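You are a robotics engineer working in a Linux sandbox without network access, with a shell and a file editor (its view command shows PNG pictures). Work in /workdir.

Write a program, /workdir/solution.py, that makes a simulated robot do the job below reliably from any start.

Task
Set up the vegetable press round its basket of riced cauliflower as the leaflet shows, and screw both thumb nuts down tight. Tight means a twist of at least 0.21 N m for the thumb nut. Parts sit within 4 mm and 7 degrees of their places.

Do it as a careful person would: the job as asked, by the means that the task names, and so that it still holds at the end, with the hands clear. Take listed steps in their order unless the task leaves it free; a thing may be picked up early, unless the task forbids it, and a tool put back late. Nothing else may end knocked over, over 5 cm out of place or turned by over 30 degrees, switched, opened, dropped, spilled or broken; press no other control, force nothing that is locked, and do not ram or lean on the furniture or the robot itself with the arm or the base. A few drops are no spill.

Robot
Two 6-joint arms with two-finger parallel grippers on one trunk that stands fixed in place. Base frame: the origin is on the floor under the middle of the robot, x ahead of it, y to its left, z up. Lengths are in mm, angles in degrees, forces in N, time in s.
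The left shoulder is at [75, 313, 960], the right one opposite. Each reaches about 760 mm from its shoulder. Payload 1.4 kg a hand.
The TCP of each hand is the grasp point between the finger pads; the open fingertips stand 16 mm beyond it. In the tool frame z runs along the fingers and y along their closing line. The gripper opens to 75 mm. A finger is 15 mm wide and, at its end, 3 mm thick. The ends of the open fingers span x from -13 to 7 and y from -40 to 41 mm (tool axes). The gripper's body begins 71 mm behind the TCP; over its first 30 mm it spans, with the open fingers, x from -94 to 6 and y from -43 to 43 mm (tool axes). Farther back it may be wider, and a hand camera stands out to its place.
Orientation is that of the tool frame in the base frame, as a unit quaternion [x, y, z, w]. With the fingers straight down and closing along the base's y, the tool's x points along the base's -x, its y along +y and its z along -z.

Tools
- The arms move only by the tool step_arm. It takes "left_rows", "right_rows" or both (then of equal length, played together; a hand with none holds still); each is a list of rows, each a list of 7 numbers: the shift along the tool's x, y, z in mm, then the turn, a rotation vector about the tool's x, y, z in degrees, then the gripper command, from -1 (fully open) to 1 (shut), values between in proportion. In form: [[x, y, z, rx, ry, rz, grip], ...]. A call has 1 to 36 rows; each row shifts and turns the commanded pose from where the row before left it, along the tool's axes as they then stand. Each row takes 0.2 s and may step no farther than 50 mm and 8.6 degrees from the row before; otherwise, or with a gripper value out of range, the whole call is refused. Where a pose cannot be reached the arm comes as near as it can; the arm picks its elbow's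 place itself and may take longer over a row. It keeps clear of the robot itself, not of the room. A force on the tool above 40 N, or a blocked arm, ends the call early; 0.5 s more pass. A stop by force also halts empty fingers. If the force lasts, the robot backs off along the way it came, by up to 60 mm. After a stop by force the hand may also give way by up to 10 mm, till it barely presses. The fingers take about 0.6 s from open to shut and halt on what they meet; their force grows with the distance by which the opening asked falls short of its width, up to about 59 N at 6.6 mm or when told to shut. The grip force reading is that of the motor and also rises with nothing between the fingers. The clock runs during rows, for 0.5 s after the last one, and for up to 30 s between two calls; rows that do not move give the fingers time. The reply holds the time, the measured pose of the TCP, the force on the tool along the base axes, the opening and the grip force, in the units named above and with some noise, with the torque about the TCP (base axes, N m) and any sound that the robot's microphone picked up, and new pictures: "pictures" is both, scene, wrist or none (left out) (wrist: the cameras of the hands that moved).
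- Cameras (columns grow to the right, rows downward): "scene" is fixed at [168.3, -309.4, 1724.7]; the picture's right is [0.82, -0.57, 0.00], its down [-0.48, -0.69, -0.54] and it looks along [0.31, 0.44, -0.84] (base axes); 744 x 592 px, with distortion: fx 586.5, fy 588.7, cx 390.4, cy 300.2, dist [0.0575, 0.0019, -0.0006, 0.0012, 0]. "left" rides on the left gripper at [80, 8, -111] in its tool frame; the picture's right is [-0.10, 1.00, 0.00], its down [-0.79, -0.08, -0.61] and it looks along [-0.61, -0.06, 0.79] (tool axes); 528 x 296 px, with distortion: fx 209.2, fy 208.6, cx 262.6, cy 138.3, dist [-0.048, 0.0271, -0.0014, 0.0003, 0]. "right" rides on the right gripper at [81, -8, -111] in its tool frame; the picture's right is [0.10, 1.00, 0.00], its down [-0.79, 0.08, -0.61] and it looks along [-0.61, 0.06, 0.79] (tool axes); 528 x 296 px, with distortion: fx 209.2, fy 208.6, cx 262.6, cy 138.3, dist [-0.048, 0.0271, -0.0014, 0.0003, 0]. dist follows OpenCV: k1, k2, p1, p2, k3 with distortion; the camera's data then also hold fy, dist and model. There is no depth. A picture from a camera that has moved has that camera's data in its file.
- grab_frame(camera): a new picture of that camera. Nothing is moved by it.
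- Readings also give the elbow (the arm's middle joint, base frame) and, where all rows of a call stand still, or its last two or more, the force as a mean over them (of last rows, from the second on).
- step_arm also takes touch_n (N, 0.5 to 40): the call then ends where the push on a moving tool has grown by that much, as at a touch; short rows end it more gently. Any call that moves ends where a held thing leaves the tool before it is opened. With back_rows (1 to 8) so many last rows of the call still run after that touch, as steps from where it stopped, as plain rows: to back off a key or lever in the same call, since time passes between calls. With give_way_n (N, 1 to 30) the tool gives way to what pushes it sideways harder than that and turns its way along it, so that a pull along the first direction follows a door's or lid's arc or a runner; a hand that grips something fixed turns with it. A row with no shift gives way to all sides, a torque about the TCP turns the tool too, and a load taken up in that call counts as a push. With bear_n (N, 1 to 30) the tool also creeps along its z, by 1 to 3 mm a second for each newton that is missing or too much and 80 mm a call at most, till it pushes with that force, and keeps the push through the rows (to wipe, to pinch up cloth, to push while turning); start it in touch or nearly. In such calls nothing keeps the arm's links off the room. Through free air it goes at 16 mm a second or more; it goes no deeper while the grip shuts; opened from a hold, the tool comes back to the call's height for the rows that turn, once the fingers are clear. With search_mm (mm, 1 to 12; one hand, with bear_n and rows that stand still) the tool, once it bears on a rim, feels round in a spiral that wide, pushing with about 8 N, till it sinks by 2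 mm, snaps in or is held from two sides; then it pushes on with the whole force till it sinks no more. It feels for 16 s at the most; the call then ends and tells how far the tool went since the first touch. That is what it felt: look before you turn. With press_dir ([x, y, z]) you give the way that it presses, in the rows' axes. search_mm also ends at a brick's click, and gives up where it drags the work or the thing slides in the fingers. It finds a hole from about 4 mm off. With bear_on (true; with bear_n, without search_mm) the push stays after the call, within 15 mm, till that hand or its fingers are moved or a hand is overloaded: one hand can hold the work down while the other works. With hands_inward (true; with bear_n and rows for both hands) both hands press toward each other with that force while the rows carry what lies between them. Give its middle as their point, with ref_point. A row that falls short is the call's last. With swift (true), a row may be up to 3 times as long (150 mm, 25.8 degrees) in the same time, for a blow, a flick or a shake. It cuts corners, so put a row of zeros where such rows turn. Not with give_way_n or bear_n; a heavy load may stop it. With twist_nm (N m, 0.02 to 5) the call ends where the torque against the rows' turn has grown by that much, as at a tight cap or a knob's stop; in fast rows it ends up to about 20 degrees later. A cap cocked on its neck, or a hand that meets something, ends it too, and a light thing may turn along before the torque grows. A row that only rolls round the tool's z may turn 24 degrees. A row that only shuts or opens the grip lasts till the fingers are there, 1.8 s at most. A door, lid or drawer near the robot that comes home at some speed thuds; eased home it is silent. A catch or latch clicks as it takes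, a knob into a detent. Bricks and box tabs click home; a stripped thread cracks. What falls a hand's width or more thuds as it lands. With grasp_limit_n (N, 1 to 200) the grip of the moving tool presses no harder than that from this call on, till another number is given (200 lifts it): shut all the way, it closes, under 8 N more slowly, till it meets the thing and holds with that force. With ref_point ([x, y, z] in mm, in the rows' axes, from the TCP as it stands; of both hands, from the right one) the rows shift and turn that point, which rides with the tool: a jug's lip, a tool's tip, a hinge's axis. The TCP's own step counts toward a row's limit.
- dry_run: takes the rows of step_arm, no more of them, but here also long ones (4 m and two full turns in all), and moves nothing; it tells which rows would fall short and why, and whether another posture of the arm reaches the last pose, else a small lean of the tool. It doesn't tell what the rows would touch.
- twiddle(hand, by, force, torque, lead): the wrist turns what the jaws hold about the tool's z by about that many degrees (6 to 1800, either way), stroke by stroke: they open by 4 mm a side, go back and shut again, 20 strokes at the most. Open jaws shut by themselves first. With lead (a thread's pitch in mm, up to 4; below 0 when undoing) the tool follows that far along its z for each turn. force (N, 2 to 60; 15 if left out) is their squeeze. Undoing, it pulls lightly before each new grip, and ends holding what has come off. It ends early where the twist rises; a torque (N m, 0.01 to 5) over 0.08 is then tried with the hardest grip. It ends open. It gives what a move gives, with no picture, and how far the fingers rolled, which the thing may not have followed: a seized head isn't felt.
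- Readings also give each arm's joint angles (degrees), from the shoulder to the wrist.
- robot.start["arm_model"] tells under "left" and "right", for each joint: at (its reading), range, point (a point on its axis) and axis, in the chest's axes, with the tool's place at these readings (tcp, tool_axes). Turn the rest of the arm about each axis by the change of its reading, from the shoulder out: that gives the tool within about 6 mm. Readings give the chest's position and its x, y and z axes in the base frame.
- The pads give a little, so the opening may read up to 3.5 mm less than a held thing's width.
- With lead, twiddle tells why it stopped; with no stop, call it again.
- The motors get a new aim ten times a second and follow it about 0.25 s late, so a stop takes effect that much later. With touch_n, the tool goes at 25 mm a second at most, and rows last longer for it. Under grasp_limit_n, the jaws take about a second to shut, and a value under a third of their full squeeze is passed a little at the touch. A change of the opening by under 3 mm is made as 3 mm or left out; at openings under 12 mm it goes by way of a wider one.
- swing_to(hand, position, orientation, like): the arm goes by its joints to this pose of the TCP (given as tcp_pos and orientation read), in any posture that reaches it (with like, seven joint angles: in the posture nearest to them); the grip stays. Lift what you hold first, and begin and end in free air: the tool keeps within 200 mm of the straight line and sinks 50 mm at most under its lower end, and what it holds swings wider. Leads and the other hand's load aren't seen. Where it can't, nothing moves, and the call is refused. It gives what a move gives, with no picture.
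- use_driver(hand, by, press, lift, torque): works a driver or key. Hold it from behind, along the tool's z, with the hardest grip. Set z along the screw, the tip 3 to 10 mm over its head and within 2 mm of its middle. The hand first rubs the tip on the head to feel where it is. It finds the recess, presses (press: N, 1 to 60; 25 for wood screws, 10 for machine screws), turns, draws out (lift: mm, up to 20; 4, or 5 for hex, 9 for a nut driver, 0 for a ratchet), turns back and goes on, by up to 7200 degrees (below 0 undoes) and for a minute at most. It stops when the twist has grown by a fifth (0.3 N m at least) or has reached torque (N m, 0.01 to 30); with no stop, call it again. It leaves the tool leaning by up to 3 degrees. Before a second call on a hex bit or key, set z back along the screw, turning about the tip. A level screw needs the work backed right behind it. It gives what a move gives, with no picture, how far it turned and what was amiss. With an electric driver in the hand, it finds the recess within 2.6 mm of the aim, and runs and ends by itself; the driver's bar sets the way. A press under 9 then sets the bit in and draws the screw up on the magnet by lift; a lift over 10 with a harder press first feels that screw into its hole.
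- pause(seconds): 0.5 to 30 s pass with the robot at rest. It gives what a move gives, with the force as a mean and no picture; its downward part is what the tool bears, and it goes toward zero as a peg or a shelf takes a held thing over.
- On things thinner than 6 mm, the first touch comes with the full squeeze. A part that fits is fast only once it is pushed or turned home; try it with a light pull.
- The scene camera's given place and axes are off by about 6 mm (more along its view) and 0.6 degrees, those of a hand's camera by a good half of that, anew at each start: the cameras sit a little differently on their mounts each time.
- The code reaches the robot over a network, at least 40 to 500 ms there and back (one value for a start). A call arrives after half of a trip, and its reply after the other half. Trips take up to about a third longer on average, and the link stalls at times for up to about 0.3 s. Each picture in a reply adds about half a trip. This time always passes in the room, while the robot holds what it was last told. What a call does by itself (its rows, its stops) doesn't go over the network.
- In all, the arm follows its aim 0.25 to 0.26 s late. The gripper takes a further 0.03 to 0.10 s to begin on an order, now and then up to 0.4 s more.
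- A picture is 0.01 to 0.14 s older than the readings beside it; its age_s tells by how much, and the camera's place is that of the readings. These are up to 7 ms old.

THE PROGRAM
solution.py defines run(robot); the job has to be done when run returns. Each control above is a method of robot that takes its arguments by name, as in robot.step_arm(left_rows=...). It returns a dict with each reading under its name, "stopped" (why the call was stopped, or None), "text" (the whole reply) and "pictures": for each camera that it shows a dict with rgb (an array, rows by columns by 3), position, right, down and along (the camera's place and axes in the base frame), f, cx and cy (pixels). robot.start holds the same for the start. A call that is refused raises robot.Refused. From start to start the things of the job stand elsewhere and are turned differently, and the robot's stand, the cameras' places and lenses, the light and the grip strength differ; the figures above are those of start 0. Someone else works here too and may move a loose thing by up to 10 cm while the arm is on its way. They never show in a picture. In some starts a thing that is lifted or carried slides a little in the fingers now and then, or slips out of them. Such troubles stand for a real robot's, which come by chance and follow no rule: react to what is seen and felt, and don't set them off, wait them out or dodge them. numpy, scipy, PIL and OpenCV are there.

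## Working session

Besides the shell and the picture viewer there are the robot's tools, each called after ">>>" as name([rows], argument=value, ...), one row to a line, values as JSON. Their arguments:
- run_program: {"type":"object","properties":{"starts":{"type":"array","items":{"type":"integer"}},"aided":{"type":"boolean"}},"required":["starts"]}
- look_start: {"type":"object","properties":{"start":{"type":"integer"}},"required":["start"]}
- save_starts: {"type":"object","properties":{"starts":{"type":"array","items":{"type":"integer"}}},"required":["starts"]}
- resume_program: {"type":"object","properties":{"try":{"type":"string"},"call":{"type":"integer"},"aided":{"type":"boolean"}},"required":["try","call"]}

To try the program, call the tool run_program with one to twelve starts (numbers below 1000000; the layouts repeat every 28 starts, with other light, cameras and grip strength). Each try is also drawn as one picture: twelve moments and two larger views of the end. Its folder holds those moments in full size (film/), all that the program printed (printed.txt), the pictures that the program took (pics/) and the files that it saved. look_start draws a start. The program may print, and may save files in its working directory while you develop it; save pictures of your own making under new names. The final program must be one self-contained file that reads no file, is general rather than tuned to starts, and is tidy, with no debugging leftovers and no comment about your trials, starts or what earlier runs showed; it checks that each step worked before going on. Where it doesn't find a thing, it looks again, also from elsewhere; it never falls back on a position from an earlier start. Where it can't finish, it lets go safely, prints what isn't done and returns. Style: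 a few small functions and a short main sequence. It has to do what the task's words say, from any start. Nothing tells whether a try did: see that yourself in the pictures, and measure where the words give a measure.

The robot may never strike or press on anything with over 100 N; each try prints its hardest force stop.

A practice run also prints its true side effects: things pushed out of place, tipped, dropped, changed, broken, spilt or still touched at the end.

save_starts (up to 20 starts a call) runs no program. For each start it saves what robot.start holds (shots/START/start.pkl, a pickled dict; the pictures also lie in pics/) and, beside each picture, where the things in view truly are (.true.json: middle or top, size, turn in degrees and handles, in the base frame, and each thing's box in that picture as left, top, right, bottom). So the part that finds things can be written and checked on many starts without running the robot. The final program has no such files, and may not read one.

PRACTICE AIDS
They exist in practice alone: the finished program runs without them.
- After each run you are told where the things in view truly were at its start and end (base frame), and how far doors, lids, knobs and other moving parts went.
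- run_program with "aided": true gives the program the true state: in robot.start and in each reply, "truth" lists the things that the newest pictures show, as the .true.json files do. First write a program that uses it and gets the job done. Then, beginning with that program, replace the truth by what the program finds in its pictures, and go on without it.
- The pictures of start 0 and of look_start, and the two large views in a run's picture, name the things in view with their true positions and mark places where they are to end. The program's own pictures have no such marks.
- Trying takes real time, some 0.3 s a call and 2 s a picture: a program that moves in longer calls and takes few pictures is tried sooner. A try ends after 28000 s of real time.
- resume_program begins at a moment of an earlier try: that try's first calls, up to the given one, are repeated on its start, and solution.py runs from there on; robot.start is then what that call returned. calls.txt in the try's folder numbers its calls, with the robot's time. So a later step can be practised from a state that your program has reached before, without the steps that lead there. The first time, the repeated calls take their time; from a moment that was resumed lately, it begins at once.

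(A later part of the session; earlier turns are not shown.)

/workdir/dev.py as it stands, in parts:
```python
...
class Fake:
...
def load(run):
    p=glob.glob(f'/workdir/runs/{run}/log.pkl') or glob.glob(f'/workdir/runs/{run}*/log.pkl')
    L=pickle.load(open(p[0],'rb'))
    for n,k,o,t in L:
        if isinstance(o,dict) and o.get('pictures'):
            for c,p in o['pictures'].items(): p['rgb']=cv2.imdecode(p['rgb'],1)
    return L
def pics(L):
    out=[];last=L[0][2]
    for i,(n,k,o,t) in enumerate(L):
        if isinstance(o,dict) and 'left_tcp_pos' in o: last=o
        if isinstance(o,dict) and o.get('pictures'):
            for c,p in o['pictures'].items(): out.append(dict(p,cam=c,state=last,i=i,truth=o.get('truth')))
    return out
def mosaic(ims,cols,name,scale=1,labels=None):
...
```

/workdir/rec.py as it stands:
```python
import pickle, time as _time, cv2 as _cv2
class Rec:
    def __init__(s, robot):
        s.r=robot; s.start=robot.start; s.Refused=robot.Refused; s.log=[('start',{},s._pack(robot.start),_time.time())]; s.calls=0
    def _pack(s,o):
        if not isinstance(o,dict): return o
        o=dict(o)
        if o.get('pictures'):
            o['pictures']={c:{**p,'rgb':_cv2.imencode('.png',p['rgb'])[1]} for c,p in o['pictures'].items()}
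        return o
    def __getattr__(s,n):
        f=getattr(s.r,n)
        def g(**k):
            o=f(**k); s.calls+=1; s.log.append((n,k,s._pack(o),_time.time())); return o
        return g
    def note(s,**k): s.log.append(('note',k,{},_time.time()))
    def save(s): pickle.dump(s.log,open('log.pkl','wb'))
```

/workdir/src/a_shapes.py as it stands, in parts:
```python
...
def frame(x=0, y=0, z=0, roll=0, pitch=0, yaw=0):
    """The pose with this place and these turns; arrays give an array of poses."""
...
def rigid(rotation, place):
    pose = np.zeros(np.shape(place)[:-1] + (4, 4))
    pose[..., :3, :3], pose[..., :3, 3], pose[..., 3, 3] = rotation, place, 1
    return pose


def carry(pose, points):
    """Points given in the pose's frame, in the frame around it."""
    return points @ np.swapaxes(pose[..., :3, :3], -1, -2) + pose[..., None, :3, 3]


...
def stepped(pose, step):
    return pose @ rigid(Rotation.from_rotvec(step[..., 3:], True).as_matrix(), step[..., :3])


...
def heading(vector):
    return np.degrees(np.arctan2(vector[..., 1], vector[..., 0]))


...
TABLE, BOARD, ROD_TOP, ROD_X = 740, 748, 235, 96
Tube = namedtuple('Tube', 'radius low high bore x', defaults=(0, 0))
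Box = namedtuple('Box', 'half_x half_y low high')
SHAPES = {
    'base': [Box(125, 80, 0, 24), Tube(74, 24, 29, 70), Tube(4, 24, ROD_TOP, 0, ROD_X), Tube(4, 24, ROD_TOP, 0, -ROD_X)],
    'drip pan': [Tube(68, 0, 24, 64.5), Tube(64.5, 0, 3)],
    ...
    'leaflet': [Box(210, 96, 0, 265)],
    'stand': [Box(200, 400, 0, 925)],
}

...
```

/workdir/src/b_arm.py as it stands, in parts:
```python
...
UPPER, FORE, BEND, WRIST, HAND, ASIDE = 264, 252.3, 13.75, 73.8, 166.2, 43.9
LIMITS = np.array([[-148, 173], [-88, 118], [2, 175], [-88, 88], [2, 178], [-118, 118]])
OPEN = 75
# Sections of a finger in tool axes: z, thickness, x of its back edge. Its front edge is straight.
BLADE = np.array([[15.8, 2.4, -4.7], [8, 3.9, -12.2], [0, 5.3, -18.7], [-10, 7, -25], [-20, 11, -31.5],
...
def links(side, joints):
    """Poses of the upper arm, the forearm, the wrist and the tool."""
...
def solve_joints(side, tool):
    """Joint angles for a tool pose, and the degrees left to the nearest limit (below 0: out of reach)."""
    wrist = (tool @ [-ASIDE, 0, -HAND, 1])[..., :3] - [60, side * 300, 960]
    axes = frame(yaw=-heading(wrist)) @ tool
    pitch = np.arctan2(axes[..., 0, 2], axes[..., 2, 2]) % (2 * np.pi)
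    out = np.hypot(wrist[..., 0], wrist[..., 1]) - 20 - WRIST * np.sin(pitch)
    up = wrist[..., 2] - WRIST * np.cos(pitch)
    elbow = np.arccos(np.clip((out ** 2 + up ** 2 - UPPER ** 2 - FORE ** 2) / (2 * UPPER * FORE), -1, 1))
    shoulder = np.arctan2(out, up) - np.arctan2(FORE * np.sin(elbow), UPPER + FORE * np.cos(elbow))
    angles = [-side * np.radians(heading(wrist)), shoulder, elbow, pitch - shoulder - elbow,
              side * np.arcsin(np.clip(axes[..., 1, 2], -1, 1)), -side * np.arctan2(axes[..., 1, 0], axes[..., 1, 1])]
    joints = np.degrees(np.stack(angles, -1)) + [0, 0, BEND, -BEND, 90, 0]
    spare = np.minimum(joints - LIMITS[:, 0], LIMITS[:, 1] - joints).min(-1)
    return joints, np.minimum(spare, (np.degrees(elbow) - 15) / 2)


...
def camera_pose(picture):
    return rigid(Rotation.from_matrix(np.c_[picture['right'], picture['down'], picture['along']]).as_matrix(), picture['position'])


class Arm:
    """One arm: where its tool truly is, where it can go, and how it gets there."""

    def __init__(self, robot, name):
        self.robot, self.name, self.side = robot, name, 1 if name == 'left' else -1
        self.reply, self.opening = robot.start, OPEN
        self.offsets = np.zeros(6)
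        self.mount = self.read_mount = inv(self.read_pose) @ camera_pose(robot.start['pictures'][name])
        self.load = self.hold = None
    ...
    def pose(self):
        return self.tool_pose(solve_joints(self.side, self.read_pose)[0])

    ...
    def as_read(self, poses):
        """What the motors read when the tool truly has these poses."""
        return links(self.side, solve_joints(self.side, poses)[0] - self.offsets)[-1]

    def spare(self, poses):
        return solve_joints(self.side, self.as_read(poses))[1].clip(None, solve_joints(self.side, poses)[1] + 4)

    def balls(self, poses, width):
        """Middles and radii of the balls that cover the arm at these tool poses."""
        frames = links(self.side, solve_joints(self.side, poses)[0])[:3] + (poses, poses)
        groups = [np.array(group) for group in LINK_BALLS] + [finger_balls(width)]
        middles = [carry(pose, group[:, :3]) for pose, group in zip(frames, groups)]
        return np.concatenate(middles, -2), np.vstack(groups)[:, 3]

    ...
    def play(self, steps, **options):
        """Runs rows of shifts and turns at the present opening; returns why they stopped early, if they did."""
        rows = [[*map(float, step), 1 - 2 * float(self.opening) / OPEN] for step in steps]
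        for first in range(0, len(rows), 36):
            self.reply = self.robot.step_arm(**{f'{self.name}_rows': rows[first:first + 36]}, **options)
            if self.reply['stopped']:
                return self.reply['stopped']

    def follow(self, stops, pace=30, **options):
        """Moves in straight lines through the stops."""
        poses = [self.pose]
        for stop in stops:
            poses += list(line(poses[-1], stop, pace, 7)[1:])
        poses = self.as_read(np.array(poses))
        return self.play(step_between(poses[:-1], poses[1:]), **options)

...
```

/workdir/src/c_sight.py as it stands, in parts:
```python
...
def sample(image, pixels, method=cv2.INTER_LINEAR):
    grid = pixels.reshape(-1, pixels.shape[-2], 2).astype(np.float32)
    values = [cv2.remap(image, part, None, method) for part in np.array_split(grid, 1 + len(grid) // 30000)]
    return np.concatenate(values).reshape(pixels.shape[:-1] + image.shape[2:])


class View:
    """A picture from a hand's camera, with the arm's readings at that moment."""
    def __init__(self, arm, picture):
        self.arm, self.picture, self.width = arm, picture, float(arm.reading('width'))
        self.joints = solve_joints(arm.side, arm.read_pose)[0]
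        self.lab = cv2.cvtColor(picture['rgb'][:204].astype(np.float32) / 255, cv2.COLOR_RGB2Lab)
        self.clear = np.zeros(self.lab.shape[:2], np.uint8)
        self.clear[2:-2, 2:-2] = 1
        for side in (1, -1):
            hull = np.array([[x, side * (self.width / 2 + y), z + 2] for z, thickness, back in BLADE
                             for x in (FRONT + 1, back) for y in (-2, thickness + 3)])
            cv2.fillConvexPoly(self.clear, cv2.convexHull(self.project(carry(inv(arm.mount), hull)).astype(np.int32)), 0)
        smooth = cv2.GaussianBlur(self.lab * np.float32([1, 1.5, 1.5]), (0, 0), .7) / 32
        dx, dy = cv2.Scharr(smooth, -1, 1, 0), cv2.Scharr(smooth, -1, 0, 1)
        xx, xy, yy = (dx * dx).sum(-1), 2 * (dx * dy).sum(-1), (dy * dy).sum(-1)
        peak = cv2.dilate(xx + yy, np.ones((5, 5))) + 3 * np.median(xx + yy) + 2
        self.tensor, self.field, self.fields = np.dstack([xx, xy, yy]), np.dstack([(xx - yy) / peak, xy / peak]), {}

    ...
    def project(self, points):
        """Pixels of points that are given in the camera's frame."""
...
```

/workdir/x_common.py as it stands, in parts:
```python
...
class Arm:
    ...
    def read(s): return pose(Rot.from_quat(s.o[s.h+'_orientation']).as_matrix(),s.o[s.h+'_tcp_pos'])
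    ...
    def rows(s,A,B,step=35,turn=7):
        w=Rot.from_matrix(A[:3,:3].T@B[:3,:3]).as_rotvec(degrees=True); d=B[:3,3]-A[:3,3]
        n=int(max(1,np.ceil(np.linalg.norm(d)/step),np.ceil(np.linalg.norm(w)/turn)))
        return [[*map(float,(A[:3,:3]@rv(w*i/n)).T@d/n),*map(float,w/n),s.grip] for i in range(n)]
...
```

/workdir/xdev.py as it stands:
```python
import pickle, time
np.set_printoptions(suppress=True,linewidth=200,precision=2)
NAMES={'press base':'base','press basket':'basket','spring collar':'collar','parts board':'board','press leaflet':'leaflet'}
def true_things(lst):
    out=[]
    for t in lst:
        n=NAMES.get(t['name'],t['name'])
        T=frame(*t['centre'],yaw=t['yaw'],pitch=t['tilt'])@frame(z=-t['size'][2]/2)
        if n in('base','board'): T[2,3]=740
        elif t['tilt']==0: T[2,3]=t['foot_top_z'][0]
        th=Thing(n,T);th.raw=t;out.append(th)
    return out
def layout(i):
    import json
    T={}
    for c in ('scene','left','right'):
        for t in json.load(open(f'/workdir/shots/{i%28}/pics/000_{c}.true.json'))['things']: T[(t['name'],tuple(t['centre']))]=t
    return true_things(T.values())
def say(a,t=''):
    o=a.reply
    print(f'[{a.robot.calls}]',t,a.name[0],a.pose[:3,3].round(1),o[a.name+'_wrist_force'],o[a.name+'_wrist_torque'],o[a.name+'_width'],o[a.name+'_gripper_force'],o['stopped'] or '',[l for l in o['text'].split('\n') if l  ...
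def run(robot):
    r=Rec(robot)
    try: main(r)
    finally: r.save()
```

View /workdir/v/a.png

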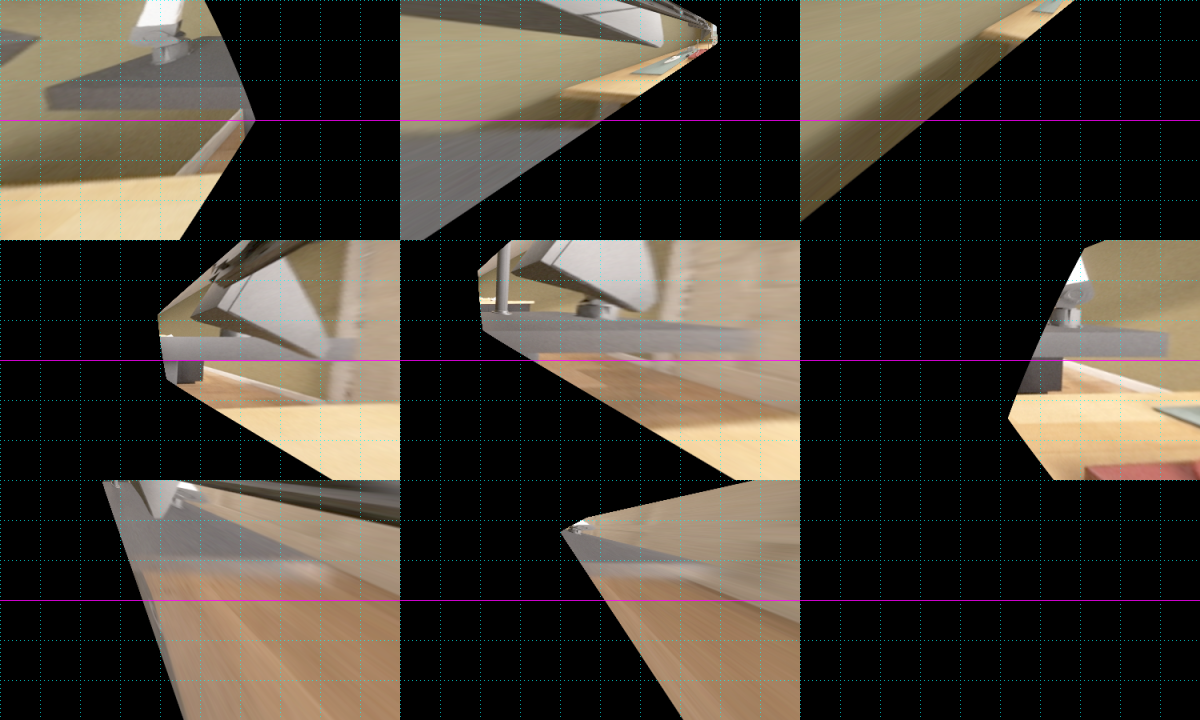

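```bash
cd /workdir
python3 - <<'EOF'
s=open('src/a_shapes.py').read()
s=s.replace("    'stand': [Box(200, 400, 0, 925)],\n","    'stand': [Box(174, 415, 800, 882), Box(105, 350, 882, 960)],\n    'wall': [Box(900, 100, 0, 2000)],\n")
s=s.replace("[Box(125, 80, 0, 24), Tube(74, 24, 29, 70), Tube(4, 24, ROD_TOP, 0, ROD_X), Tube(4, 24, ROD_TOP, 0, -ROD_X)]","[Box(124.3, 79.3, .5, 24), Tube(73.4, 24, 30, 71), Tube(3.85, 30, ROD_TOP, 0, ROD_X), Tube(3.85, 30, ROD_TOP, 0, -ROD_X)]")
open('src/a_shapes.py','w').write(s)
s=open('src/b_arm.py').read()
s+='''
    def look(self):
        self.play(np.zeros((1, 6)), pictures='wrist')
        return View(self, self.reply['pictures'][self.name])
'''
open('src/b_arm.py','w').write(s)
EOF
cat > x4.py <<'EOF'
FIRST=[(280,300,0,22),(290,280,-40,25),(330,210,-70,35),(300,130,-15,25),(260,170,20,28)]
def main(r):
    print(time.time()%1000)
    arms=[Arm(r,'left'),Arm(r,'right')]
    P={a:[frame(x,a.side*y,1060,pitch=180-t,yaw=a.side*w) for x,y,w,t in FIRST] for a in arms}
    for a in arms: print(a.follow([frame(z=40)@a.pose,frame(z=85)@a.pose@frame(pitch=-15),P[a][0]]),end=' ')
    for a in arms:
        for T in P[a][::-1]:
            s=a.follow([T]);a.look()
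            if s: print(s)
    r.grab_frame(camera='scene')
EOF
cat > mk.sh <<'EOF'
#!/bin/bash
( echo 'import os; os.environ["OMP_NUM_THREADS"]=os.environ["OPENBLAS_NUM_THREADS"]="1"'; cat src/*.py rec.py xdev.py "$@" ) > solution.py
EOF
python3 - <<'EOF'
from dev import *
exec(open('x4.py').read())
a=Arm(Fake(0),'left')
for x,y,w,t in FIRST:
    T=frame(x,y,1060,pitch=180-t,yaw=w);m,r=a.balls(T,75);print(solve_joints(1,T),(m[:,1]+r).max(),(m[3:,2]-r[3:]).min())
for i in range(28):
    print(i,[(round(float(a.spare(frame(z=40)@a.pose))),round(float(a.spare(frame(z=85)@a.pose@frame(pitch=-15)))),a.pose[:3,3].round(),round(float(heading(-a.pose[:3,0])))) for a in (Arm(Fake(i),'left'),Arm(Fake(i),'right'))])
EOF
```

```text
(array([  0.  , -18.84, 101.91,  74.93,  90.  ,   0.  ]), np.float64(13.067464032033314)) 363.3 1043.060240118879
(array([  0.12, -16.62, 100.51,  76.42,  74.28, -37.14]), np.float64(11.5837876172114)) 394.294606523045 1043.105767695865
(array([  7.8 ,  -7.27,  95.  ,  74.18,  59.51, -57.23]), np.float64(13.823731471419762)) 371.933681352353 1043.563067397085
(array([37.59, -5.34, 92.01, 70.04, 99.34, 20.66]), np.float64(17.960488815977115)) 357.8010665373133 1043.105767695865
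(array([ 41.33, -13.08,  97.93,  80.84, 114.32,  58.23]), np.float64(7.163960211136683)) 381.24717584133737 1043.1938187052158
0 [(6, 5, array([241., 486., 971.]), 0), (3, 3, array([267., -60., 971.]), 0)]
1 [(-2, -1, array([ 282.,  433., 1004.]), 0), (-9, -6, array([ 317., -234., 1030.]), 0)]
2 [(0, 3, array([305., 393., 995.]), 0), (6, 9, array([ 306., -248.,  970.]), 0)]
3 [(6, 8, array([284., 430., 968.]), 0), (5, 9, array([ 330., -216.,  971.]), 0)]
4 [(5, 7, array([284., 427., 971.]), 0), (-9, -8, array([ 273., -192., 1032.]), 0)]
5 [(6, 10, array([320., 346., 969.]), 0), (-3, -2, array([ 254., -396., 1007.]), -1)]
6 [(-3, -3, array([265.,  75., 998.]), 0), (-6, -5, array([ 275., -188., 1019.]), 0)]
7 [(5, 6, array([269., 453., 974.]), 0), (-4, -1, array([ 312., -115.,  998.]), 0)]
8 [(6, 9, array([296., 414., 969.]), 1), (5, 9, array([ 329., -217.,  971.]), 0)]
9 [(6, 8, array([289., 425., 971.]), 0), (-5, -3, array([ 294., -159., 1014.]), 0)]
10 [(-5, -3, array([ 305.,  138., 1010.]), 0), (5, 7, array([ 298., -149.,  971.]), 0)]
11 [(5, 8, array([291., 426., 970.]), 0), (5, 9, array([ 326., -222.,  970.]), 0)]
12 [(5, 9, array([315., 356., 969.]), 0), (5, 9, array([ 324., -338.,  971.]), 1)]
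13 [(0, 3, array([301., 397., 991.]), 0), (-6, -1, array([ 324., -298., 1016.]), 0)]
14 [(5, 6, array([271., 450., 970.]), 0), (-3, -1, array([ 296., -154., 1003.]), 0)]
15 [(5, 7, array([301., 146., 971.]), 0), (4, 7, array([ 303., -139.,  971.]), 0)]
16 [(7, 11, array([317., 347., 963.]), 0), (0, 3, array([ 306., -339.,  994.]), 1)]
17 [(5, 7, array([289., 429., 972.]), 0), (-7, -5, array([ 281., -179., 1024.]), 0)]
18 [(6, 7, array([277., 446., 968.]), 0), (5, 7, array([ 296., -152.,  970.]), 0)]
19 [(6, 8, array([288., 421., 969.]), 0), (4, 9, array([ 344., -196.,  971.]), 0)]
20 [(6, 8, array([285., 428., 966.]), 0), (5, 9, array([ 321., -229.,  970.]), 0)]
21 [(-5, -3, array([ 287.,  429., 1014.]), 0), (5, 9, array([ 319., -229.,  971.]), 0)]
22 [(-2, -2, array([ 264.,  460., 1006.]), 0), (3, 8, array([ 348., -189.,  970.]), 0)]
23 [(6, 8, array([287., 433., 970.]), 0), (-3, 2, array([ 336., -253., 1001.]), 0)]
24 [(6, 7, array([269., 456., 969.]), 0), (-7, -8, array([ 255., -100., 1022.]), 0)]
25 [(6, 8, array([299., 402., 969.]), 0), (5, 10, array([ 342., -266.,  970.]), 0)]
26 [(6, 9, array([293., 419., 968.]), 0), (-5, -1, array([ 315., -237., 1012.]), 0)]
27 [(5, 8, array([296., 407., 970.]), 0), (-4, -2, array([ 280., -182., 1011.]), 0)]
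```

```bash
cd /workdir && sed -i 's/\[frame(z=40)@a.pose,frame(z=85)@a.pose@frame(pitch=-15),P\[a\]\[0\]\]/[frame(*a.pose[:2,3],1060,pitch=155),P[a][0]]/' x4.py && ./mk.sh x4.py
```

```text
(no output)
```

>>> run_program(starts=[112,113,115,117,118,119,122,125,127,128,130,136], aided=true)

```text
start 112: the program ran to its end; ended at 40 s after 23 calls; force stops 0; side effects: none; picture: runs/007_start112/film.png
truly, at the start (base frame, mm): press base middle [419.0, 266.0, 857.0], turned -178.0 degrees; drip pan middle [541.0, 580.0, 760.0], turned -84.0 degrees; drain grid middle [330.0, 568.0, 760.0], turned 170.0 degrees; press basket middle [657.0, -51.0, 785.0], turned 66.0 degrees; press plate middle [466.0, -72.0, 765.0], turned -84.0 degrees; pusher block middle [349.0, 434.0, 778.0], turned 94.0 degrees; cross bar middle [545.0, -213.0, 756.0], turned -150.0 degrees; spring middle [631.0, 459.0, 766.0], turned 106.0 degrees; spring collar middle [542.0, 427.0, 752.0], turned -12.0 degrees; spring middle [655.0, 66.0, 766.0], turned 79.0 degrees; spring collar middle [531.0, 70.0, 750.0], turned -5.0 degrees; thumb nut middle [449.0, 414.0, 758.0], turned -84.0 degrees; thumb nut middle [376.0, 60.0, 754.0], turned 141.0 degrees; parts board middle [531.0, -70.0, 751.0], turned -84.0 degrees; parts board middle [468.0, 517.0, 751.0], turned -84.0 degrees
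truly, at the end (base frame, mm): press base middle [419.0, 266.0, 857.0], turned -178.0 degrees; drip pan middle [541.0, 580.0, 760.0], turned -84.0 degrees; drain grid middle [330.0, 568.0, 760.0], turned 170.0 degrees; press basket middle [657.0, -51.0, 785.0], turned 66.0 degrees; press plate middle [466.0, -72.0, 765.0], turned -84.0 degrees; pusher block middle [349.0, 434.0, 778.0], turned 94.0 degrees; cross bar middle [545.0, -213.0, 756.0], turned -150.0 degrees; spring middle [631.0, 459.0, 766.0], turned 106.0 degrees; spring collar middle [542.0, 427.0, 752.0], turned -12.0 degrees; spring middle [655.0, 66.0, 766.0], turned 79.0 degrees; spring collar middle [531.0, 70.0, 750.0], turned -5.0 degrees; thumb nut middle [449.0, 414.0, 758.0], turned -84.0 degrees; thumb nut middle [376.0, 60.0, 754.0], turned 141.0 degrees; parts board middle [468.0, 517.0, 751.0], turned -84.0 degrees
367.7819962501526
None None

start 113: the program ran to its end; ended at 37 s after 23 calls; force stops 0; side effects: none; picture: runs/007_start113/film.png
truly, at the start (base frame, mm): press base middle [387.0, 136.0, 857.0], turned -163.0 degrees; drip pan middle [418.0, 478.0, 760.0], turned -83.0 degrees; drain grid middle [197.0, 507.0, 760.0], turned 146.0 degrees; press basket middle [521.0, -193.0, 785.0], turned -73.0 degrees; press plate middle [351.0, -166.0, 765.0], turned -84.0 degrees; pusher block middle [247.0, 306.0, 778.0], turned -83.0 degrees; cross bar middle [383.0, -334.0, 755.0], turned -88.0 degrees; spring middle [459.0, 306.0, 766.0], turned 94.0 degrees; spring collar middle [394.0, 299.0, 752.0], turned 45.0 degrees; spring middle [642.0, -45.0, 758.0], turned 20.0 degrees; spring collar middle [435.0, -22.0, 750.0], turned 90.0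 degrees; thumb nut middle [327.0, 311.0, 758.0], turned -83.0 degrees; thumb nut middle [269.0, -48.0, 758.0], turned 10.0 degrees; parts board middle [345.0, 414.0, 751.0], turned -83.0 degrees; parts board middle [416.0, -164.0, 751.0], turned -84.0 degrees; press leaflet middle [620.0, 486.0, 873.0], turned -82.0 degrees
truly, at the end (base frame, mm): press base middle [387.0, 136.0, 857.0], turned -163.0 degrees; drip pan middle [418.0, 478.0, 760.0], turned -83.0 degrees; drain grid middle [197.0, 507.0, 760.0], turned 146.0 degrees; press basket middle [521.0, -193.0, 785.0], turned -73.0 degrees; press plate middle [351.0, -166.0, 765.0], turned -84.0 degrees; pusher block middle [247.0, 306.0, 778.0], turned -83.0 degrees; cross bar middle [383.0, -334.0, 755.0], turned -88.0 degrees; spring middle [459.0, 306.0, 766.0], turned 94.0 degrees; spring collar middle [394.0, 299.0, 752.0], turned 45.0 degrees; spring middle [642.0, -45.0, 758.0], turned 20.0 degrees; spring collar middle [435.0, -22.0, 750.0], turned 90.0 degrees; thumb nut middle [327.0, 311.0, 758.0], turned -83.0 degrees; thumb nut middle [269.0, -48.0, 758.0], turned 10.0 degrees; parts board middle [345.0, 414.0, 751.0], turned -83.0 degrees; parts board middle [416.0, -164.0, 751.0], turned -84.0 degrees; press leaflet middle [620.0, 486.0, 873.0], turned -82.0 degrees
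367.680029630661
None None

start 115: the program ran to its end; ended at 33 s after 23 calls; force stops 0; side effects: none; picture: runs/007_start115/film.png
truly, at the start (base frame, mm): press base middle [438.0, 98.0, 857.0], turned 154.0 degrees; drip pan middle [530.0, 450.0, 760.0], turned -93.0 degrees; drain grid middle [357.0, 532.0, 760.0], turned -63.0 degrees; press basket middle [638.0, -182.0, 777.0], turned -145.0 degrees; press plate middle [353.0, -182.0, 765.0], turned -93.0 degrees; pusher block middle [316.0, 395.0, 778.0], turned 91.0 degrees; cross bar middle [432.0, -315.0, 757.0], turned -89.0 degrees; spring middle [546.0, 271.0, 766.0], turned 24.0 degrees; spring collar middle [487.0, 297.0, 752.0], turned -93.0 degrees; spring middle [602.0, -70.0, 758.0], turned -103.0 degrees; spring collar middle [305.0, -58.0, 752.0], turned 142.0 degrees; thumb nut middle [442.0, 238.0, 756.0], turned -126.0 degrees; thumb nut middle [352.0, -69.0, 758.0], turned -176.0 degrees; parts board middle [418.0, -190.0, 751.0], turned -93.0 degrees; parts board middle [447.0, 399.0, 751.0], turned -93.0 degrees
truly, at the end (base frame, mm): press base middle [438.0, 98.0, 857.0], turned 154.0 degrees; drip pan middle [530.0, 450.0, 760.0], turned -93.0 degrees; drain grid middle [357.0, 532.0, 760.0], turned -63.0 degrees; press basket middle [638.0, -182.0, 777.0], turned -145.0 degrees; press plate middle [353.0, -182.0, 765.0], turned -93.0 degrees; pusher block middle [316.0, 395.0, 778.0], turned 91.0 degrees; cross bar middle [432.0, -315.0, 757.0], turned -89.0 degrees; spring middle [546.0, 271.0, 766.0], turned 24.0 degrees; spring collar middle [487.0, 297.0, 752.0], turned -93.0 degrees; spring middle [602.0, -70.0, 758.0], turned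 -103.0 degrees; spring collar middle [305.0, -58.0, 752.0], turned 142.0 degrees; thumb nut middle [442.0, 238.0, 756.0], turned -126.0 degrees; thumb nut middle [352.0, -69.0, 758.0], turned -176.0 degrees; parts board middle [418.0, -190.0, 751.0], turned -93.0 degrees; parts board middle [447.0, 399.0, 751.0], turned -93.0 degrees
367.83571791648865
None None

start 117: the program ran to its end; ended at 40 s after 23 calls; force stops 0; side effects: none; picture: runs/007_start117/film.png
truly, at the start (base frame, mm): press base middle [362.0, -34.0, 857.0], turned -94.0 degrees; drip pan middle [447.0, 318.0, 760.0], turned -92.0 degrees; drain grid middle [251.0, 399.0, 760.0], turned -36.0 degrees; press basket middle [577.0, -295.0, 777.0], turned 143.0 degrees; press plate middle [274.0, -315.0, 765.0], turned -92.0 degrees; pusher block middle [416.0, 188.0, 778.0], turned -26.0 degrees; cross bar middle [294.0, -445.0, 757.0], turned 9.0 degrees; spring middle [478.0, 208.0, 766.0], turned 79.0 degrees; spring collar middle [432.0, 120.0, 749.0], turned 68.0 degrees; spring middle [428.0, -233.0, 766.0], turned 44.0 degrees; spring collar middle [277.0, -199.0, 752.0], turned 122.0 degrees; thumb nut middle [330.0, 168.0, 758.0], turned -92.0 degrees; thumb nut middle [213.0, -158.0, 756.0], turned -176.0 degrees; parts board middle [364.0, 267.0, 751.0], turned -92.0 degrees; parts board middle [339.0, -323.0, 751.0], turned -92.0 degrees; press leaflet middle [644.0, 305.0, 873.0], turned -93.0 degrees
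truly, at the end (base frame, mm): press base middle [362.0, -34.0, 857.0], turned -94.0 degrees; drip pan middle [447.0, 318.0, 760.0], turned -92.0 degrees; drain grid middle [251.0, 399.0, 760.0], turned -36.0 degrees; press basket middle [577.0, -295.0, 777.0], turned 143.0 degrees; press plate middle [274.0, -315.0, 765.0], turned -92.0 degrees; pusher block middle [416.0, 188.0, 778.0], turned -26.0 degrees; cross bar middle [294.0, -445.0, 757.0], turned 9.0 degrees; spring middle [478.0, 208.0, 766.0], turned 79.0 degrees; spring collar middle [432.0, 120.0, 749.0], turned 68.0 degrees; spring middle [428.0, -233.0, 766.0], turned 44.0 degrees; spring collar middle [277.0, -199.0, 752.0], turned 122.0 degrees; thumb nut middle [330.0, 168.0, 758.0], turned -92.0 degrees; thumb nut middle [213.0, -158.0, 756.0], turned -176.0 degrees; parts board middle [339.0, -323.0, 751.0], turned -92.0 degrees; parts board middle [364.0, 267.0, 751.0], turned -92.0 degrees; press leaflet middle [644.0, 305.0, 873.0], turned -93.0 degrees
399.96451210975647
None None

start 118: the program ran to its end; ended at 39 s after 23 calls; force stops 0; side effects: none; picture: runs/007_start118/film.png
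truly, at the start (base frame, mm): press base middle [391.0, 107.0, 857.0], turned -81.0 degrees; drip pan middle [426.0, 460.0, 760.0], turned -87.0 degrees; drain grid middle [215.0, 468.0, 760.0], turned 38.0 degrees; press basket middle [611.0, -138.0, 777.0], turned -46.0 degrees; press plate middle [315.0, -186.0, 765.0], turned -87.0 degrees; pusher block middle [197.0, 312.0, 778.0], turned -27.0 degrees; cross bar middle [467.0, -354.0, 754.0], turned 163.0 degrees; spring middle [468.0, 277.0, 766.0], turned -110.0 degrees; spring collar middle [413.0, 294.0, 752.0], turned 107.0 degrees; spring middle [463.0, -206.0, 766.0], turned 91.0 degrees; spring collar middle [432.0, -86.0, 752.0], turned -33.0 degrees; thumb nut middle [357.0, 303.0, 758.0], turned 119.0 degrees; thumb nut middle [361.0, -74.0, 758.0], turned 11.0 degrees; parts board middle [380.0, -187.0, 751.0], turned -87.0 degrees; parts board middle [349.0, 400.0, 751.0], turned -87.0 degrees
truly, at the end (base frame, mm): press base middle [391.0, 107.0, 857.0], turned -81.0 degrees; drip pan middle [426.0, 460.0, 760.0], turned -87.0 degrees; drain grid middle [215.0, 468.0, 760.0], turned 38.0 degrees; press basket middle [611.0, -138.0, 777.0], turned -46.0 degrees; press plate middle [315.0, -186.0, 765.0], turned -87.0 degrees; pusher block middle [197.0, 312.0, 778.0], turned -27.0 degrees; cross bar middle [467.0, -354.0, 754.0], turned 163.0 degrees; spring middle [468.0, 277.0, 766.0], turned -110.0 degrees; spring collar middle [413.0, 294.0, 752.0], turned 107.0 degrees; spring middle [463.0, -206.0, 766.0], turned 91.0 degrees; spring collar middle [432.0, -86.0, 752.0], turned -33.0 degrees; thumb nut middle [357.0, 303.0, 758.0], turned 119.0 degrees; thumb nut middle [361.0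, -74.0, 758.0], turned 11.0 degrees; parts board middle [349.0, 400.0, 751.0], turned -87.0 degrees; parts board middle [380.0, -187.0, 751.0], turned -87.0 degrees; press leaflet middle [633.0, 401.0, 873.0], turned -86.0 degrees
397.2903470993042
None None

start 119: the program ran to its end; ended at 34 s after 23 calls; force stops 0; side effects: none; picture: runs/007_start119/film.png
truly, at the start (base frame, mm): press base middle [404.0, 186.0, 857.0], turned 28.0 degrees; drip pan middle [431.0, 552.0, 760.0], turned -84.0 degrees; drain grid middle [230.0, 567.0, 760.0], turned -50.0 degrees; press basket middle [613.0, -77.0, 782.0], turned -77.0 degrees; press plate middle [363.0, -96.0, 765.0], turned -86.0 degrees; pusher block middle [281.0, 405.0, 778.0], turned -158.0 degrees; cross bar middle [391.0, -251.0, 755.0], turned 31.0 degrees; spring middle [536.0, 427.0, 758.0], turned 64.0 degrees; spring collar middle [202.0, 371.0, 749.0], turned 92.0 degrees; spring middle [531.0, -142.0, 766.0], turned -65.0 degrees; spring collar middle [438.0, 17.0, 752.0], turned -44.0 degrees; thumb nut middle [393.0, 330.0, 756.0], turned 0.0 degrees; thumb nut middle [310.0, -9.0, 758.0], turned -139.0 degrees; parts board middle [428.0, -96.0, 751.0], turned -86.0 degrees; parts board middle [357.0, 489.0, 751.0], turned -84.0 degrees; press leaflet middle [662.0, 520.0, 873.0], turned -84.0 degrees
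truly, at the end (base frame, mm): press base middle [404.0, 186.0, 857.0], turned 28.0 degrees; drip pan middle [431.0, 552.0, 760.0], turned -84.0 degrees; drain grid middle [230.0, 567.0, 760.0], turned -50.0 degrees; press basket middle [613.0, -77.0, 782.0], turned -77.0 degrees; press plate middle [363.0, -96.0, 765.0], turned -86.0 degrees; pusher block middle [281.0, 405.0, 778.0], turned -158.0 degrees; cross bar middle [391.0, -251.0, 755.0], turned 31.0 degrees; spring middle [536.0, 427.0, 758.0], turned 64.0 degrees; spring collar middle [202.0, 371.0, 749.0], turned 92.0 degrees; spring middle [531.0, -142.0, 766.0], turned -65.0 degrees; spring collar middle [438.0, 17.0, 752.0], turned -44.0 degrees; thumb nut middle [393.0, 330.0, 756.0], turned 0.0 degrees; thumb nut middle [310.0, -9.0, 758.0], turned -139.0 degrees; parts board middle [357.0, 489.0, 751.0], turned -84.0 degrees; parts board middle [428.0, -96.0, 751.0], turned -86.0 degrees
382.2924437522888
None None

start 122: the program ran to its end; ended at 41 s after 23 calls; force stops 0; side effects: none; picture: runs/007_start122/film.png
truly, at the start (base frame, mm): press base middle [328.0, 186.0, 857.0], turned 167.0 degrees; drip pan middle [391.0, 536.0, 760.0], turned -85.0 degrees; drain grid middle [181.0, 504.0, 760.0], turned -116.0 degrees; press basket middle [500.0, -183.0, 785.0], turned 128.0 degrees; press plate middle [304.0, -137.0, 765.0], turned -88.0 degrees; pusher block middle [215.0, 370.0, 778.0], turned -85.0 degrees; cross bar middle [293.0, -235.0, 757.0], turned -3.0 degrees; spring middle [447.0, 357.0, 766.0], turned 77.0 degrees; spring collar middle [388.0, 385.0, 752.0], turned 134.0 degrees; spring middle [620.0, -47.0, 758.0], turned -124.0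 degrees; spring collar middle [297.0, -13.0, 752.0], turned 30.0 degrees; thumb nut middle [309.0, 349.0, 758.0], turned 125.0 degrees; thumb nut middle [215.0, -15.0, 758.0], turned -162.0 degrees; parts board middle [369.0, -140.0, 751.0], turned -88.0 degrees; parts board middle [316.0, 474.0, 751.0], turned -85.0 degrees
truly, at the end (base frame, mm): press base middle [328.0, 186.0, 857.0], turned 167.0 degrees; drip pan middle [391.0, 536.0, 760.0], turned -85.0 degrees; drain grid middle [181.0, 504.0, 760.0], turned -116.0 degrees; press basket middle [500.0, -183.0, 785.0], turned 128.0 degrees; press plate middle [304.0, -137.0, 765.0], turned -88.0 degrees; pusher block middle [215.0, 370.0, 778.0], turned -85.0 degrees; cross bar middle [293.0, -235.0, 757.0], turned -3.0 degrees; spring middle [447.0, 357.0, 766.0], turned 77.0 degrees; spring collar middle [388.0, 385.0, 752.0], turned 134.0 degrees; spring middle [620.0, -47.0, 758.0], turned -124.0 degrees; spring collar middle [297.0, -13.0, 752.0], turned 30.0 degrees; thumb nut middle [309.0, 349.0, 758.0], turned 125.0 degrees; thumb nut middle [215.0, -15.0, 758.0], turned -162.0 degrees; parts board middle [369.0, -140.0, 751.0], turned -88.0 degrees; parts board middle [316.0, 474.0, 751.0], turned -85.0 degrees; press leaflet middle [615.0, 431.0, 873.0], turned -86.0 degrees
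400.164932012558
None None

start 125: the program ran to its end; ended at 33 s after 23 calls; force stops 0; side effects: none; picture: runs/007_start125/film.png
truly, at the start (base frame, mm): press base middle [426.0, 58.0, 857.0], turned -167.0 degrees; drip pan middle [505.0, 391.0, 760.0], turned -92.0 degrees; drain grid middle [298.0, 484.0, 760.0], turned 87.0 degrees; press basket middle [543.0, -263.0, 785.0], turned -1.0 degrees; press plate middle [332.0, -242.0, 765.0], turned -92.0 degrees; pusher block middle [294.0, 323.0, 778.0], turned -170.0 degrees; cross bar middle [418.0, -408.0, 754.0], turned 6.0 degrees; spring middle [503.0, 268.0, 766.0], turned 51.0 degrees; spring collar middle [468.0, 218.0, 752.0], turned 105.0 degrees; spring middle [589.0, -173.0, 748.0], turned -88.0 degrees; spring collar middle [257.0, -114.0, 752.0], turned -36.0 degrees; thumb nut middle [388.0, 241.0, 758.0], turned -92.0 degrees; thumb nut middle [405.0, -100.0, 754.0], turned 132.0 degrees; parts board middle [422.0, 340.0, 751.0], turned -92.0 degrees; parts board middle [397.0, -249.0, 751.0], turned -92.0 degrees; press leaflet middle [717.0, 355.0, 873.0], turned -90.0 degrees
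truly, at the end (base frame, mm): press base middle [426.0, 58.0, 857.0], turned -167.0 degrees; drip pan middle [505.0, 391.0, 760.0], turned -92.0 degrees; drain grid middle [298.0, 484.0, 760.0], turned 87.0 degrees; press basket middle [543.0, -263.0, 785.0], turned -1.0 degrees; press plate middle [332.0, -242.0, 765.0], turned -92.0 degrees; pusher block middle [294.0, 323.0, 778.0], turned -170.0 degrees; cross bar middle [418.0, -408.0, 754.0], turned 6.0 degrees; spring middle [503.0, 268.0, 766.0], turned 51.0 degrees; spring collar middle [468.0, 218.0, 752.0], turned 105.0 degrees; spring middle [589.0, -173.0, 748.0], turned -88.0 degrees; spring collar middle [257.0, -114.0, 752.0], turned -36.0 degrees; thumb nut middle [388.0, 241.0, 758.0], turned -92.0 degrees; thumb nut middle [405.0, -100.0, 754.0], turned 132.0 degrees; parts board middle [397.0, -249.0, 751.0], turned -92.0 degrees; parts board middle [422.0, 340.0, 751.0], turned -92.0 degrees
380.07526993751526
None None

start 127: the program ran to its end; ended at 34 s after 23 calls; force stops 0; side effects: none; picture: runs/007_start127/film.png
truly, at the start (base frame, mm): press base middle [316.0, 176.0, 857.0], turned -1.0 degrees; drip pan middle [452.0, 538.0, 760.0], turned -88.0 degrees; drain grid middle [254.0, 551.0, 760.0], turned 94.0 degrees; press basket middle [576.0, -124.0, 782.0], turned -166.0 degrees; press plate middle [325.0, -119.0, 765.0], turned -89.0 degrees; pusher block middle [232.0, 390.0, 778.0], turned -25.0 degrees; cross bar middle [392.0, -222.0, 757.0], turned 1.0 degrees; spring middle [481.0, 407.0, 766.0], turned 149.0 degrees; spring collar middle [413.0, 353.0, 752.0], turned -180.0 degrees; spring middle [573.0, -9.0, 748.0], turned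 95.0 degrees; spring collar middle [330.0, 16.0, 750.0], turned -140.0 degrees; thumb nut middle [366.0, 358.0, 758.0], turned -168.0 degrees; thumb nut middle [234.0, -7.0, 758.0], turned 61.0 degrees; parts board middle [390.0, -122.0, 751.0], turned -89.0 degrees; parts board middle [374.0, 481.0, 751.0], turned -88.0 degrees; press leaflet middle [684.0, 448.0, 873.0], turned -89.0 degrees
truly, at the end (base frame, mm): press base middle [316.0, 176.0, 857.0], turned -1.0 degrees; drip pan middle [452.0, 538.0, 760.0], turned -88.0 degrees; drain grid middle [254.0, 551.0, 760.0], turned 94.0 degrees; press basket middle [576.0, -124.0, 782.0], turned -166.0 degrees; press plate middle [325.0, -119.0, 765.0], turned -89.0 degrees; pusher block middle [232.0, 390.0, 778.0], turned -25.0 degrees; cross bar middle [392.0, -222.0, 757.0], turned 1.0 degrees; spring middle [481.0, 407.0, 766.0], turned 149.0 degrees; spring collar middle [413.0, 353.0, 752.0], turned -180.0 degrees; spring middle [573.0, -9.0, 748.0], turned 95.0 degrees; spring collar middle [330.0, 16.0, 750.0], turned -140.0 degrees; thumb nut middle [366.0, 358.0, 758.0], turned -168.0 degrees; thumb nut middle [234.0, -7.0, 758.0], turned 61.0 degrees; parts board middle [374.0, 481.0, 751.0], turned -88.0 degrees; parts board middle [390.0, -122.0, 751.0], turned -89.0 degrees
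381.6957576274872
None None

start 128: the program ran to its end; ended at 33 s after 23 calls; force stops 0; side effects: none; picture: runs/007_start128/film.png
truly, at the start (base frame, mm): press base middle [467.0, -149.0, 857.0], turned 152.0 degrees; drip pan middle [730.0, 68.0, 760.0], turned -128.0 degrees; drain grid middle [601.0, 170.0, 760.0], turned -128.0 degrees; press basket middle [344.0, -484.0, 785.0], turned 176.0 degrees; press plate middle [221.0, -346.0, 765.0], turned -128.0 degrees; pusher block middle [471.0, 109.0, 778.0], turned 16.0 degrees; cross bar middle [179.0, -536.0, 753.0], turned 133.0 degrees; spring middle [656.0, -50.0, 766.0], turned -44.0 degrees; spring collar middle [612.0, -67.0, 752.0], turned 143.0 degrees; spring middle [444.0, -324.0, 758.0], turned -101.0 degrees; spring collar middle [320.0, -303.0, 752.0], turned 67.0 degrees; thumb nut middle [560.0, 2.0, 758.0], turned -35.0 degrees; thumb nut middle [264.0, -221.0, 758.0], turned -111.0 degrees; parts board middle [269.0, -390.0, 751.0], turned -128.0 degrees
truly, at the end (base frame, mm): press base middle [467.0, -149.0, 857.0], turned 152.0 degrees; drip pan middle [730.0, 68.0, 760.0], turned -128.0 degrees; drain grid middle [601.0, 170.0, 760.0], turned -128.0 degrees; press basket middle [344.0, -484.0, 785.0], turned 176.0 degrees; press plate middle [221.0, -346.0, 765.0], turned -128.0 degrees; pusher block middle [471.0, 109.0, 778.0], turned 16.0 degrees; cross bar middle [179.0, -536.0, 753.0], turned 133.0 degrees; spring middle [656.0, -50.0, 766.0], turned -44.0 degrees; spring collar middle [612.0, -67.0, 752.0], turned 143.0 degrees; spring middle [444.0, -324.0, 758.0], turned -101.0 degrees; spring collar middle [320.0, -303.0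, 752.0], turned 67.0 degrees; thumb nut middle [560.0, 2.0, 758.0], turned -35.0 degrees; thumb nut middle [264.0, -221.0, 758.0], turned -111.0 degrees; parts board middle [269.0, -390.0, 751.0], turned -128.0 degrees
367.64078068733215
None None

start 130: the program ran to its end; ended at 41 s after 23 calls; force stops 0; side effects: none; picture: runs/007_start130/film.png
truly, at the start (base frame, mm): press base middle [457.0, 143.0, 857.0], turned -89.0 degrees; drip pan middle [508.0, 493.0, 760.0], turned -89.0 degrees; drain grid middle [323.0, 529.0, 760.0], turned 22.0 degrees; press basket middle [643.0, -66.0, 777.0], turned 39.0 degrees; press plate middle [370.0, -148.0, 765.0], turned -89.0 degrees; pusher block middle [325.0, 407.0, 778.0], turned 130.0 degrees; cross bar middle [596.0, -321.0, 749.0], turned 30.0 degrees; spring middle [561.0, 276.0, 748.0], turned -88.0 degrees; spring collar middle [489.0, 294.0, 749.0], turned 159.0 degrees; spring middle [565.0, -162.0, 766.0], turned -105.0 degrees; spring collar middle [459.0, -27.0, 752.0], turned 149.0 degrees; thumb nut middle [406.0, 282.0, 756.0], turned 1.0 degrees; thumb nut middle [409.0, -25.0, 758.0], turned -177.0 degrees; parts board middle [435.0, -153.0, 751.0], turned -89.0 degrees; parts board middle [429.0, 437.0, 751.0], turned -89.0 degrees
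truly, at the end (base frame, mm): press base middle [457.0, 143.0, 857.0], turned -89.0 degrees; drip pan middle [508.0, 493.0, 760.0], turned -89.0 degrees; drain grid middle [323.0, 529.0, 760.0], turned 22.0 degrees; press basket middle [643.0, -66.0, 777.0], turned 39.0 degrees; press plate middle [370.0, -148.0, 765.0], turned -89.0 degrees; pusher block middle [325.0, 407.0, 778.0], turned 130.0 degrees; cross bar middle [596.0, -321.0, 749.0], turned 30.0 degrees; spring middle [561.0, 276.0, 748.0], turned -88.0 degrees; spring collar middle [489.0, 294.0, 749.0], turned 159.0 degrees; spring middle [565.0, -162.0, 766.0], turned -105.0 degrees; spring collar middle [459.0, -27.0, 752.0], turned 149.0 degrees; thumb nut middle [406.0, 282.0, 756.0], turned 1.0 degrees; thumb nut middle [409.0, -25.0, 758.0], turned -177.0 degrees; parts board middle [429.0, 437.0, 751.0], turned -89.0 degrees; parts board middle [435.0, -153.0, 751.0], turned -89.0 degrees
400.12832283973694
None None

start 136: the program ran to its end; ended at 38 s after 23 calls; force stops 0; side effects: none; picture: runs/007_start136/film.png
truly, at the start (base frame, mm): press base middle [434.0, 165.0, 857.0], turned -91.0 degrees; drip pan middle [496.0, 514.0, 760.0], turned -91.0 degrees; drain grid middle [278.0, 555.0, 760.0], turned 102.0 degrees; press basket middle [493.0, -145.0, 785.0], turned -128.0 degrees; press plate middle [339.0, -124.0, 765.0], turned -91.0 degrees; pusher block middle [265.0, 435.0, 778.0], turned 130.0 degrees; cross bar middle [323.0, -273.0, 755.0], turned -175.0 degrees; spring middle [587.0, 317.0, 758.0], turned 11.0 degrees; spring collar middle [462.0, 332.0, 752.0], turned 164.0 degrees; spring middle [590.0, -8.0, 758.0], turned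 16.0 degrees; spring collar middle [427.0, -12.0, 752.0], turned 116.0 degrees; thumb nut middle [318.0, 358.0, 758.0], turned 12.0 degrees; thumb nut middle [375.0, 27.0, 756.0], turned -170.0 degrees; parts board middle [415.0, 460.0, 751.0], turned -91.0 degrees; parts board middle [404.0, -130.0, 751.0], turned -91.0 degrees
truly, at the end (base frame, mm): press base middle [434.0, 165.0, 857.0], turned -91.0 degrees; drip pan middle [496.0, 514.0, 760.0], turned -91.0 degrees; drain grid middle [278.0, 555.0, 760.0], turned 102.0 degrees; press basket middle [493.0, -145.0, 785.0], turned -128.0 degrees; press plate middle [339.0, -124.0, 765.0], turned -91.0 degrees; pusher block middle [265.0, 435.0, 778.0], turned 130.0 degrees; cross bar middle [323.0, -273.0, 755.0], turned -175.0 degrees; spring middle [587.0, 317.0, 758.0], turned 11.0 degrees; spring collar middle [462.0, 332.0, 752.0], turned 164.0 degrees; spring middle [590.0, -8.0, 758.0], turned 16.0 degrees; spring collar middle [427.0, -12.0, 752.0], turned 116.0 degrees; thumb nut middle [318.0, 358.0, 758.0], turned 12.0 degrees; thumb nut middle [375.0, 27.0, 756.0], turned -170.0 degrees; parts board middle [404.0, -130.0, 751.0], turned -91.0 degrees; parts board middle [415.0, 460.0, 751.0], turned -91.0 degrees
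382.1292886734009
None None
```

```bash
cd /workdir && python3 - <<'EOF'
s=open('src/b_arm.py').read()
a=s.index("class Arm:");b=s.index("    def balls(")
s=s[:a]+'''def sag(side, joints):
    """How far the arm's weight turns each joint beyond its reading."""
    frames = links(side, joints[..., None, :] + np.eye(7, 6))
    energy = sum(weight * (pose @ [x, 0, z, 1])[..., 2] for pose, (weight, x, z) in zip(frames, LINK_WEIGHTS))
    torque = np.degrees(energy[..., 6:] - energy[..., :6]) / 1000
    return torque * SOFTNESS + np.tanh(torque * 20) * SLACK


class Arm:
    """One arm: where its tool truly is, where it can go, and how it gets there."""

    def __init__(self, robot, name):
        self.robot, self.name, self.side = robot, name, 1 if name == 'left' else -1
        self.reply, self.opening, self.root = robot.start, OPEN, frame(60, self.side * 300, 960)
        self.read_mount = inv(self.read_pose) @ camera_pose(robot.start['pictures'][name])
        self.errors = np.zeros(18)  # of the joints' zeros, the root's pose and the camera's mount
        self.lag = np.zeros(6)
        self.load = self.hold = None

    def reading(self, key):
        return np.array(self.reply[f'{self.name}_{key}'])

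    @property
    def read_pose(self):
        return rigid(Rotation.from_quat(self.reading('orientation')).as_matrix(), self.reading('tcp_pos'))

    @property
    def joints(self):
        joints = solve_joints(self.side, self.read_pose)[0]
        return joints + sag(self.side, joints) + self.lag

    @property
    def pose(self):
        return self.tool_pose(self.joints)

    @property
    def mount(self):
        return stepped(self.read_mount, self.errors[..., 12:])

    @property
    def root_error(self):
        return stepped(self.root, self.errors[..., 6:12]) @ inv(self.root)

    def tool_pose(self, joints):
        return self.root_error @ links(self.side, joints + self.errors[..., :6])[-1]

    def read_joints(self, poses):
        return solve_joints(self.side, inv(self.root_error) @ poses)[0] - self.errors[:6]

    def spare(self, poses):
        """Degrees left to the nearest joint limit; below 0 the pose is out of reach."""
        joints = self.read_joints(poses)
        return np.minimum(joints - LIMITS[:, 0], LIMITS[:, 1] - joints).min(-1)

'''+s[b:]
s=s.replace('''"""Joint angles for a tool pose, and the degrees left to the nearest limit (below 0: out of reach)."""''','''"""Joint angles for a tool pose."""''')
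s=s.replace('''    joints = np.degrees(np.stack(angles, -1)) + [0, 0, BEND, -BEND, 90, 0]
    spare = np.minimum(joints - LIMITS[:, 0], LIMITS[:, 1] - joints).min(-1)
    return joints, np.minimum(spare, (np.degrees(elbow) - 15) / 2)
''','''    return np.degrees(np.stack(angles, -1)) + [0, 0, BEND, -BEND, 90, 0]
''')
import re
s=re.sub(r"(solve_joints\(self.side, [^\n]*?\))\[0\]",r"\1",s)
s=s.replace("[2, 175], [-88, 88]","[32, 165], [-88, 88]")
s=s.replace("OPEN = 75\n","""LINK_WEIGHTS = [(11.8, 0, 132), (8.8, 0, 126), (7.8, 0, 50), (7.8, -35, -95)]  # N, at this x and z
SOFTNESS, SLACK = np.array([0, .06, .02, .5, .9, 0]), np.array([.11, .3, .04, .04, .1, 0])  # per N m; either way
OPEN = 75
""")
s=s.replace('''        poses = self.as_read(np.array(poses))
''','''        joints = self.read_joints(np.array(poses))
        poses = links(self.side, joints - sag(self.side, joints))[-1]
''')
s=s.replace('''            self.reply = self.robot.step_arm(**{f'{self.name}_rows': rows[first:first + 36]}, **options)
''','''            before = self.joints[0]
            self.reply = self.robot.step_arm(**{f'{self.name}_rows': rows[first:first + 36]}, **options)
            self.lag[0] = np.clip(self.lag[0] + before - self.joints[0], -SLACK[0], SLACK[0])
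''')
open('src/b_arm.py','w').write(s)
s=open('src/c_sight.py').read()
s=s.replace("self.joints = solve_joints(arm.side, arm.read_pose)[0]","self.joints = arm.joints")
open('src/c_sight.py','w').write(s)
EOF
cat >> dev.py <<'EOF'
class Log:
    def __init__(s,run):
        s.L=load(run);s.start=s.L[0][2];s.P=[p for p in pics(s.L)[3:] if p['cam']!='scene'];s.arms={h:Arm(s,h) for h in('left','right')};s.n=int(run.split('start')[1])
        lag={h:0 for h in s.arms};q={h:a.joints[0] for h,a in s.arms.items()};s.lag=[]
        for n,k,o,t in s.L:
            if 'left_tcp_pos' in o:
                for h,a in s.arms.items():
                    if h+'_rows' in k: a.reply=o;j=solve_joints(a.side,a.read_pose)[0];lag[h]=np.clip(lag[h]+q[h]-j,-SLACK[0],SLACK[0]);q[h]=j
            s.lag.append(dict(lag))
    def view(s,p):
        a=s.arms[p['cam']];a.reply=p['state'];a.lag[0]=s.lag[p['i']][p['cam']];return View(a,p)
def runs(p): return sorted([os.path.basename(d) for d in glob.glob(f'/workdir/runs/{p}_*') if os.path.exists(d+'/log.pkl')])
EOF
python3 - <<'EOF'
from dev import *
ims=[]
for r in runs('007'):
    g=Log(r);V=[g.view(p) for p in g.P]
    x,y=np.meshgrid(np.arange(750,100,-4.),np.arange(500,-450,-4.),indexing='ij');X=np.dstack([x,y,0*x+764]);S=0;N=0
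    for v in V:
        uv=v.project(carry(inv(v.camera),X));L,a,b=np.moveaxis(sample(v.lab,uv),-1,0);c=sample(v.clear,uv)
        S=S+c*(a-.9*b>4)*(a>10);N=N+c
    m=S/(N+1.);ims.append(np.dstack([m*255]*3).astype(np.uint8))
mosaic(ims,6,'a')
mosaic([p['rgb'][:204] for p in g.P],4,'b',.75)
EOF
```

```text
(no output)
```

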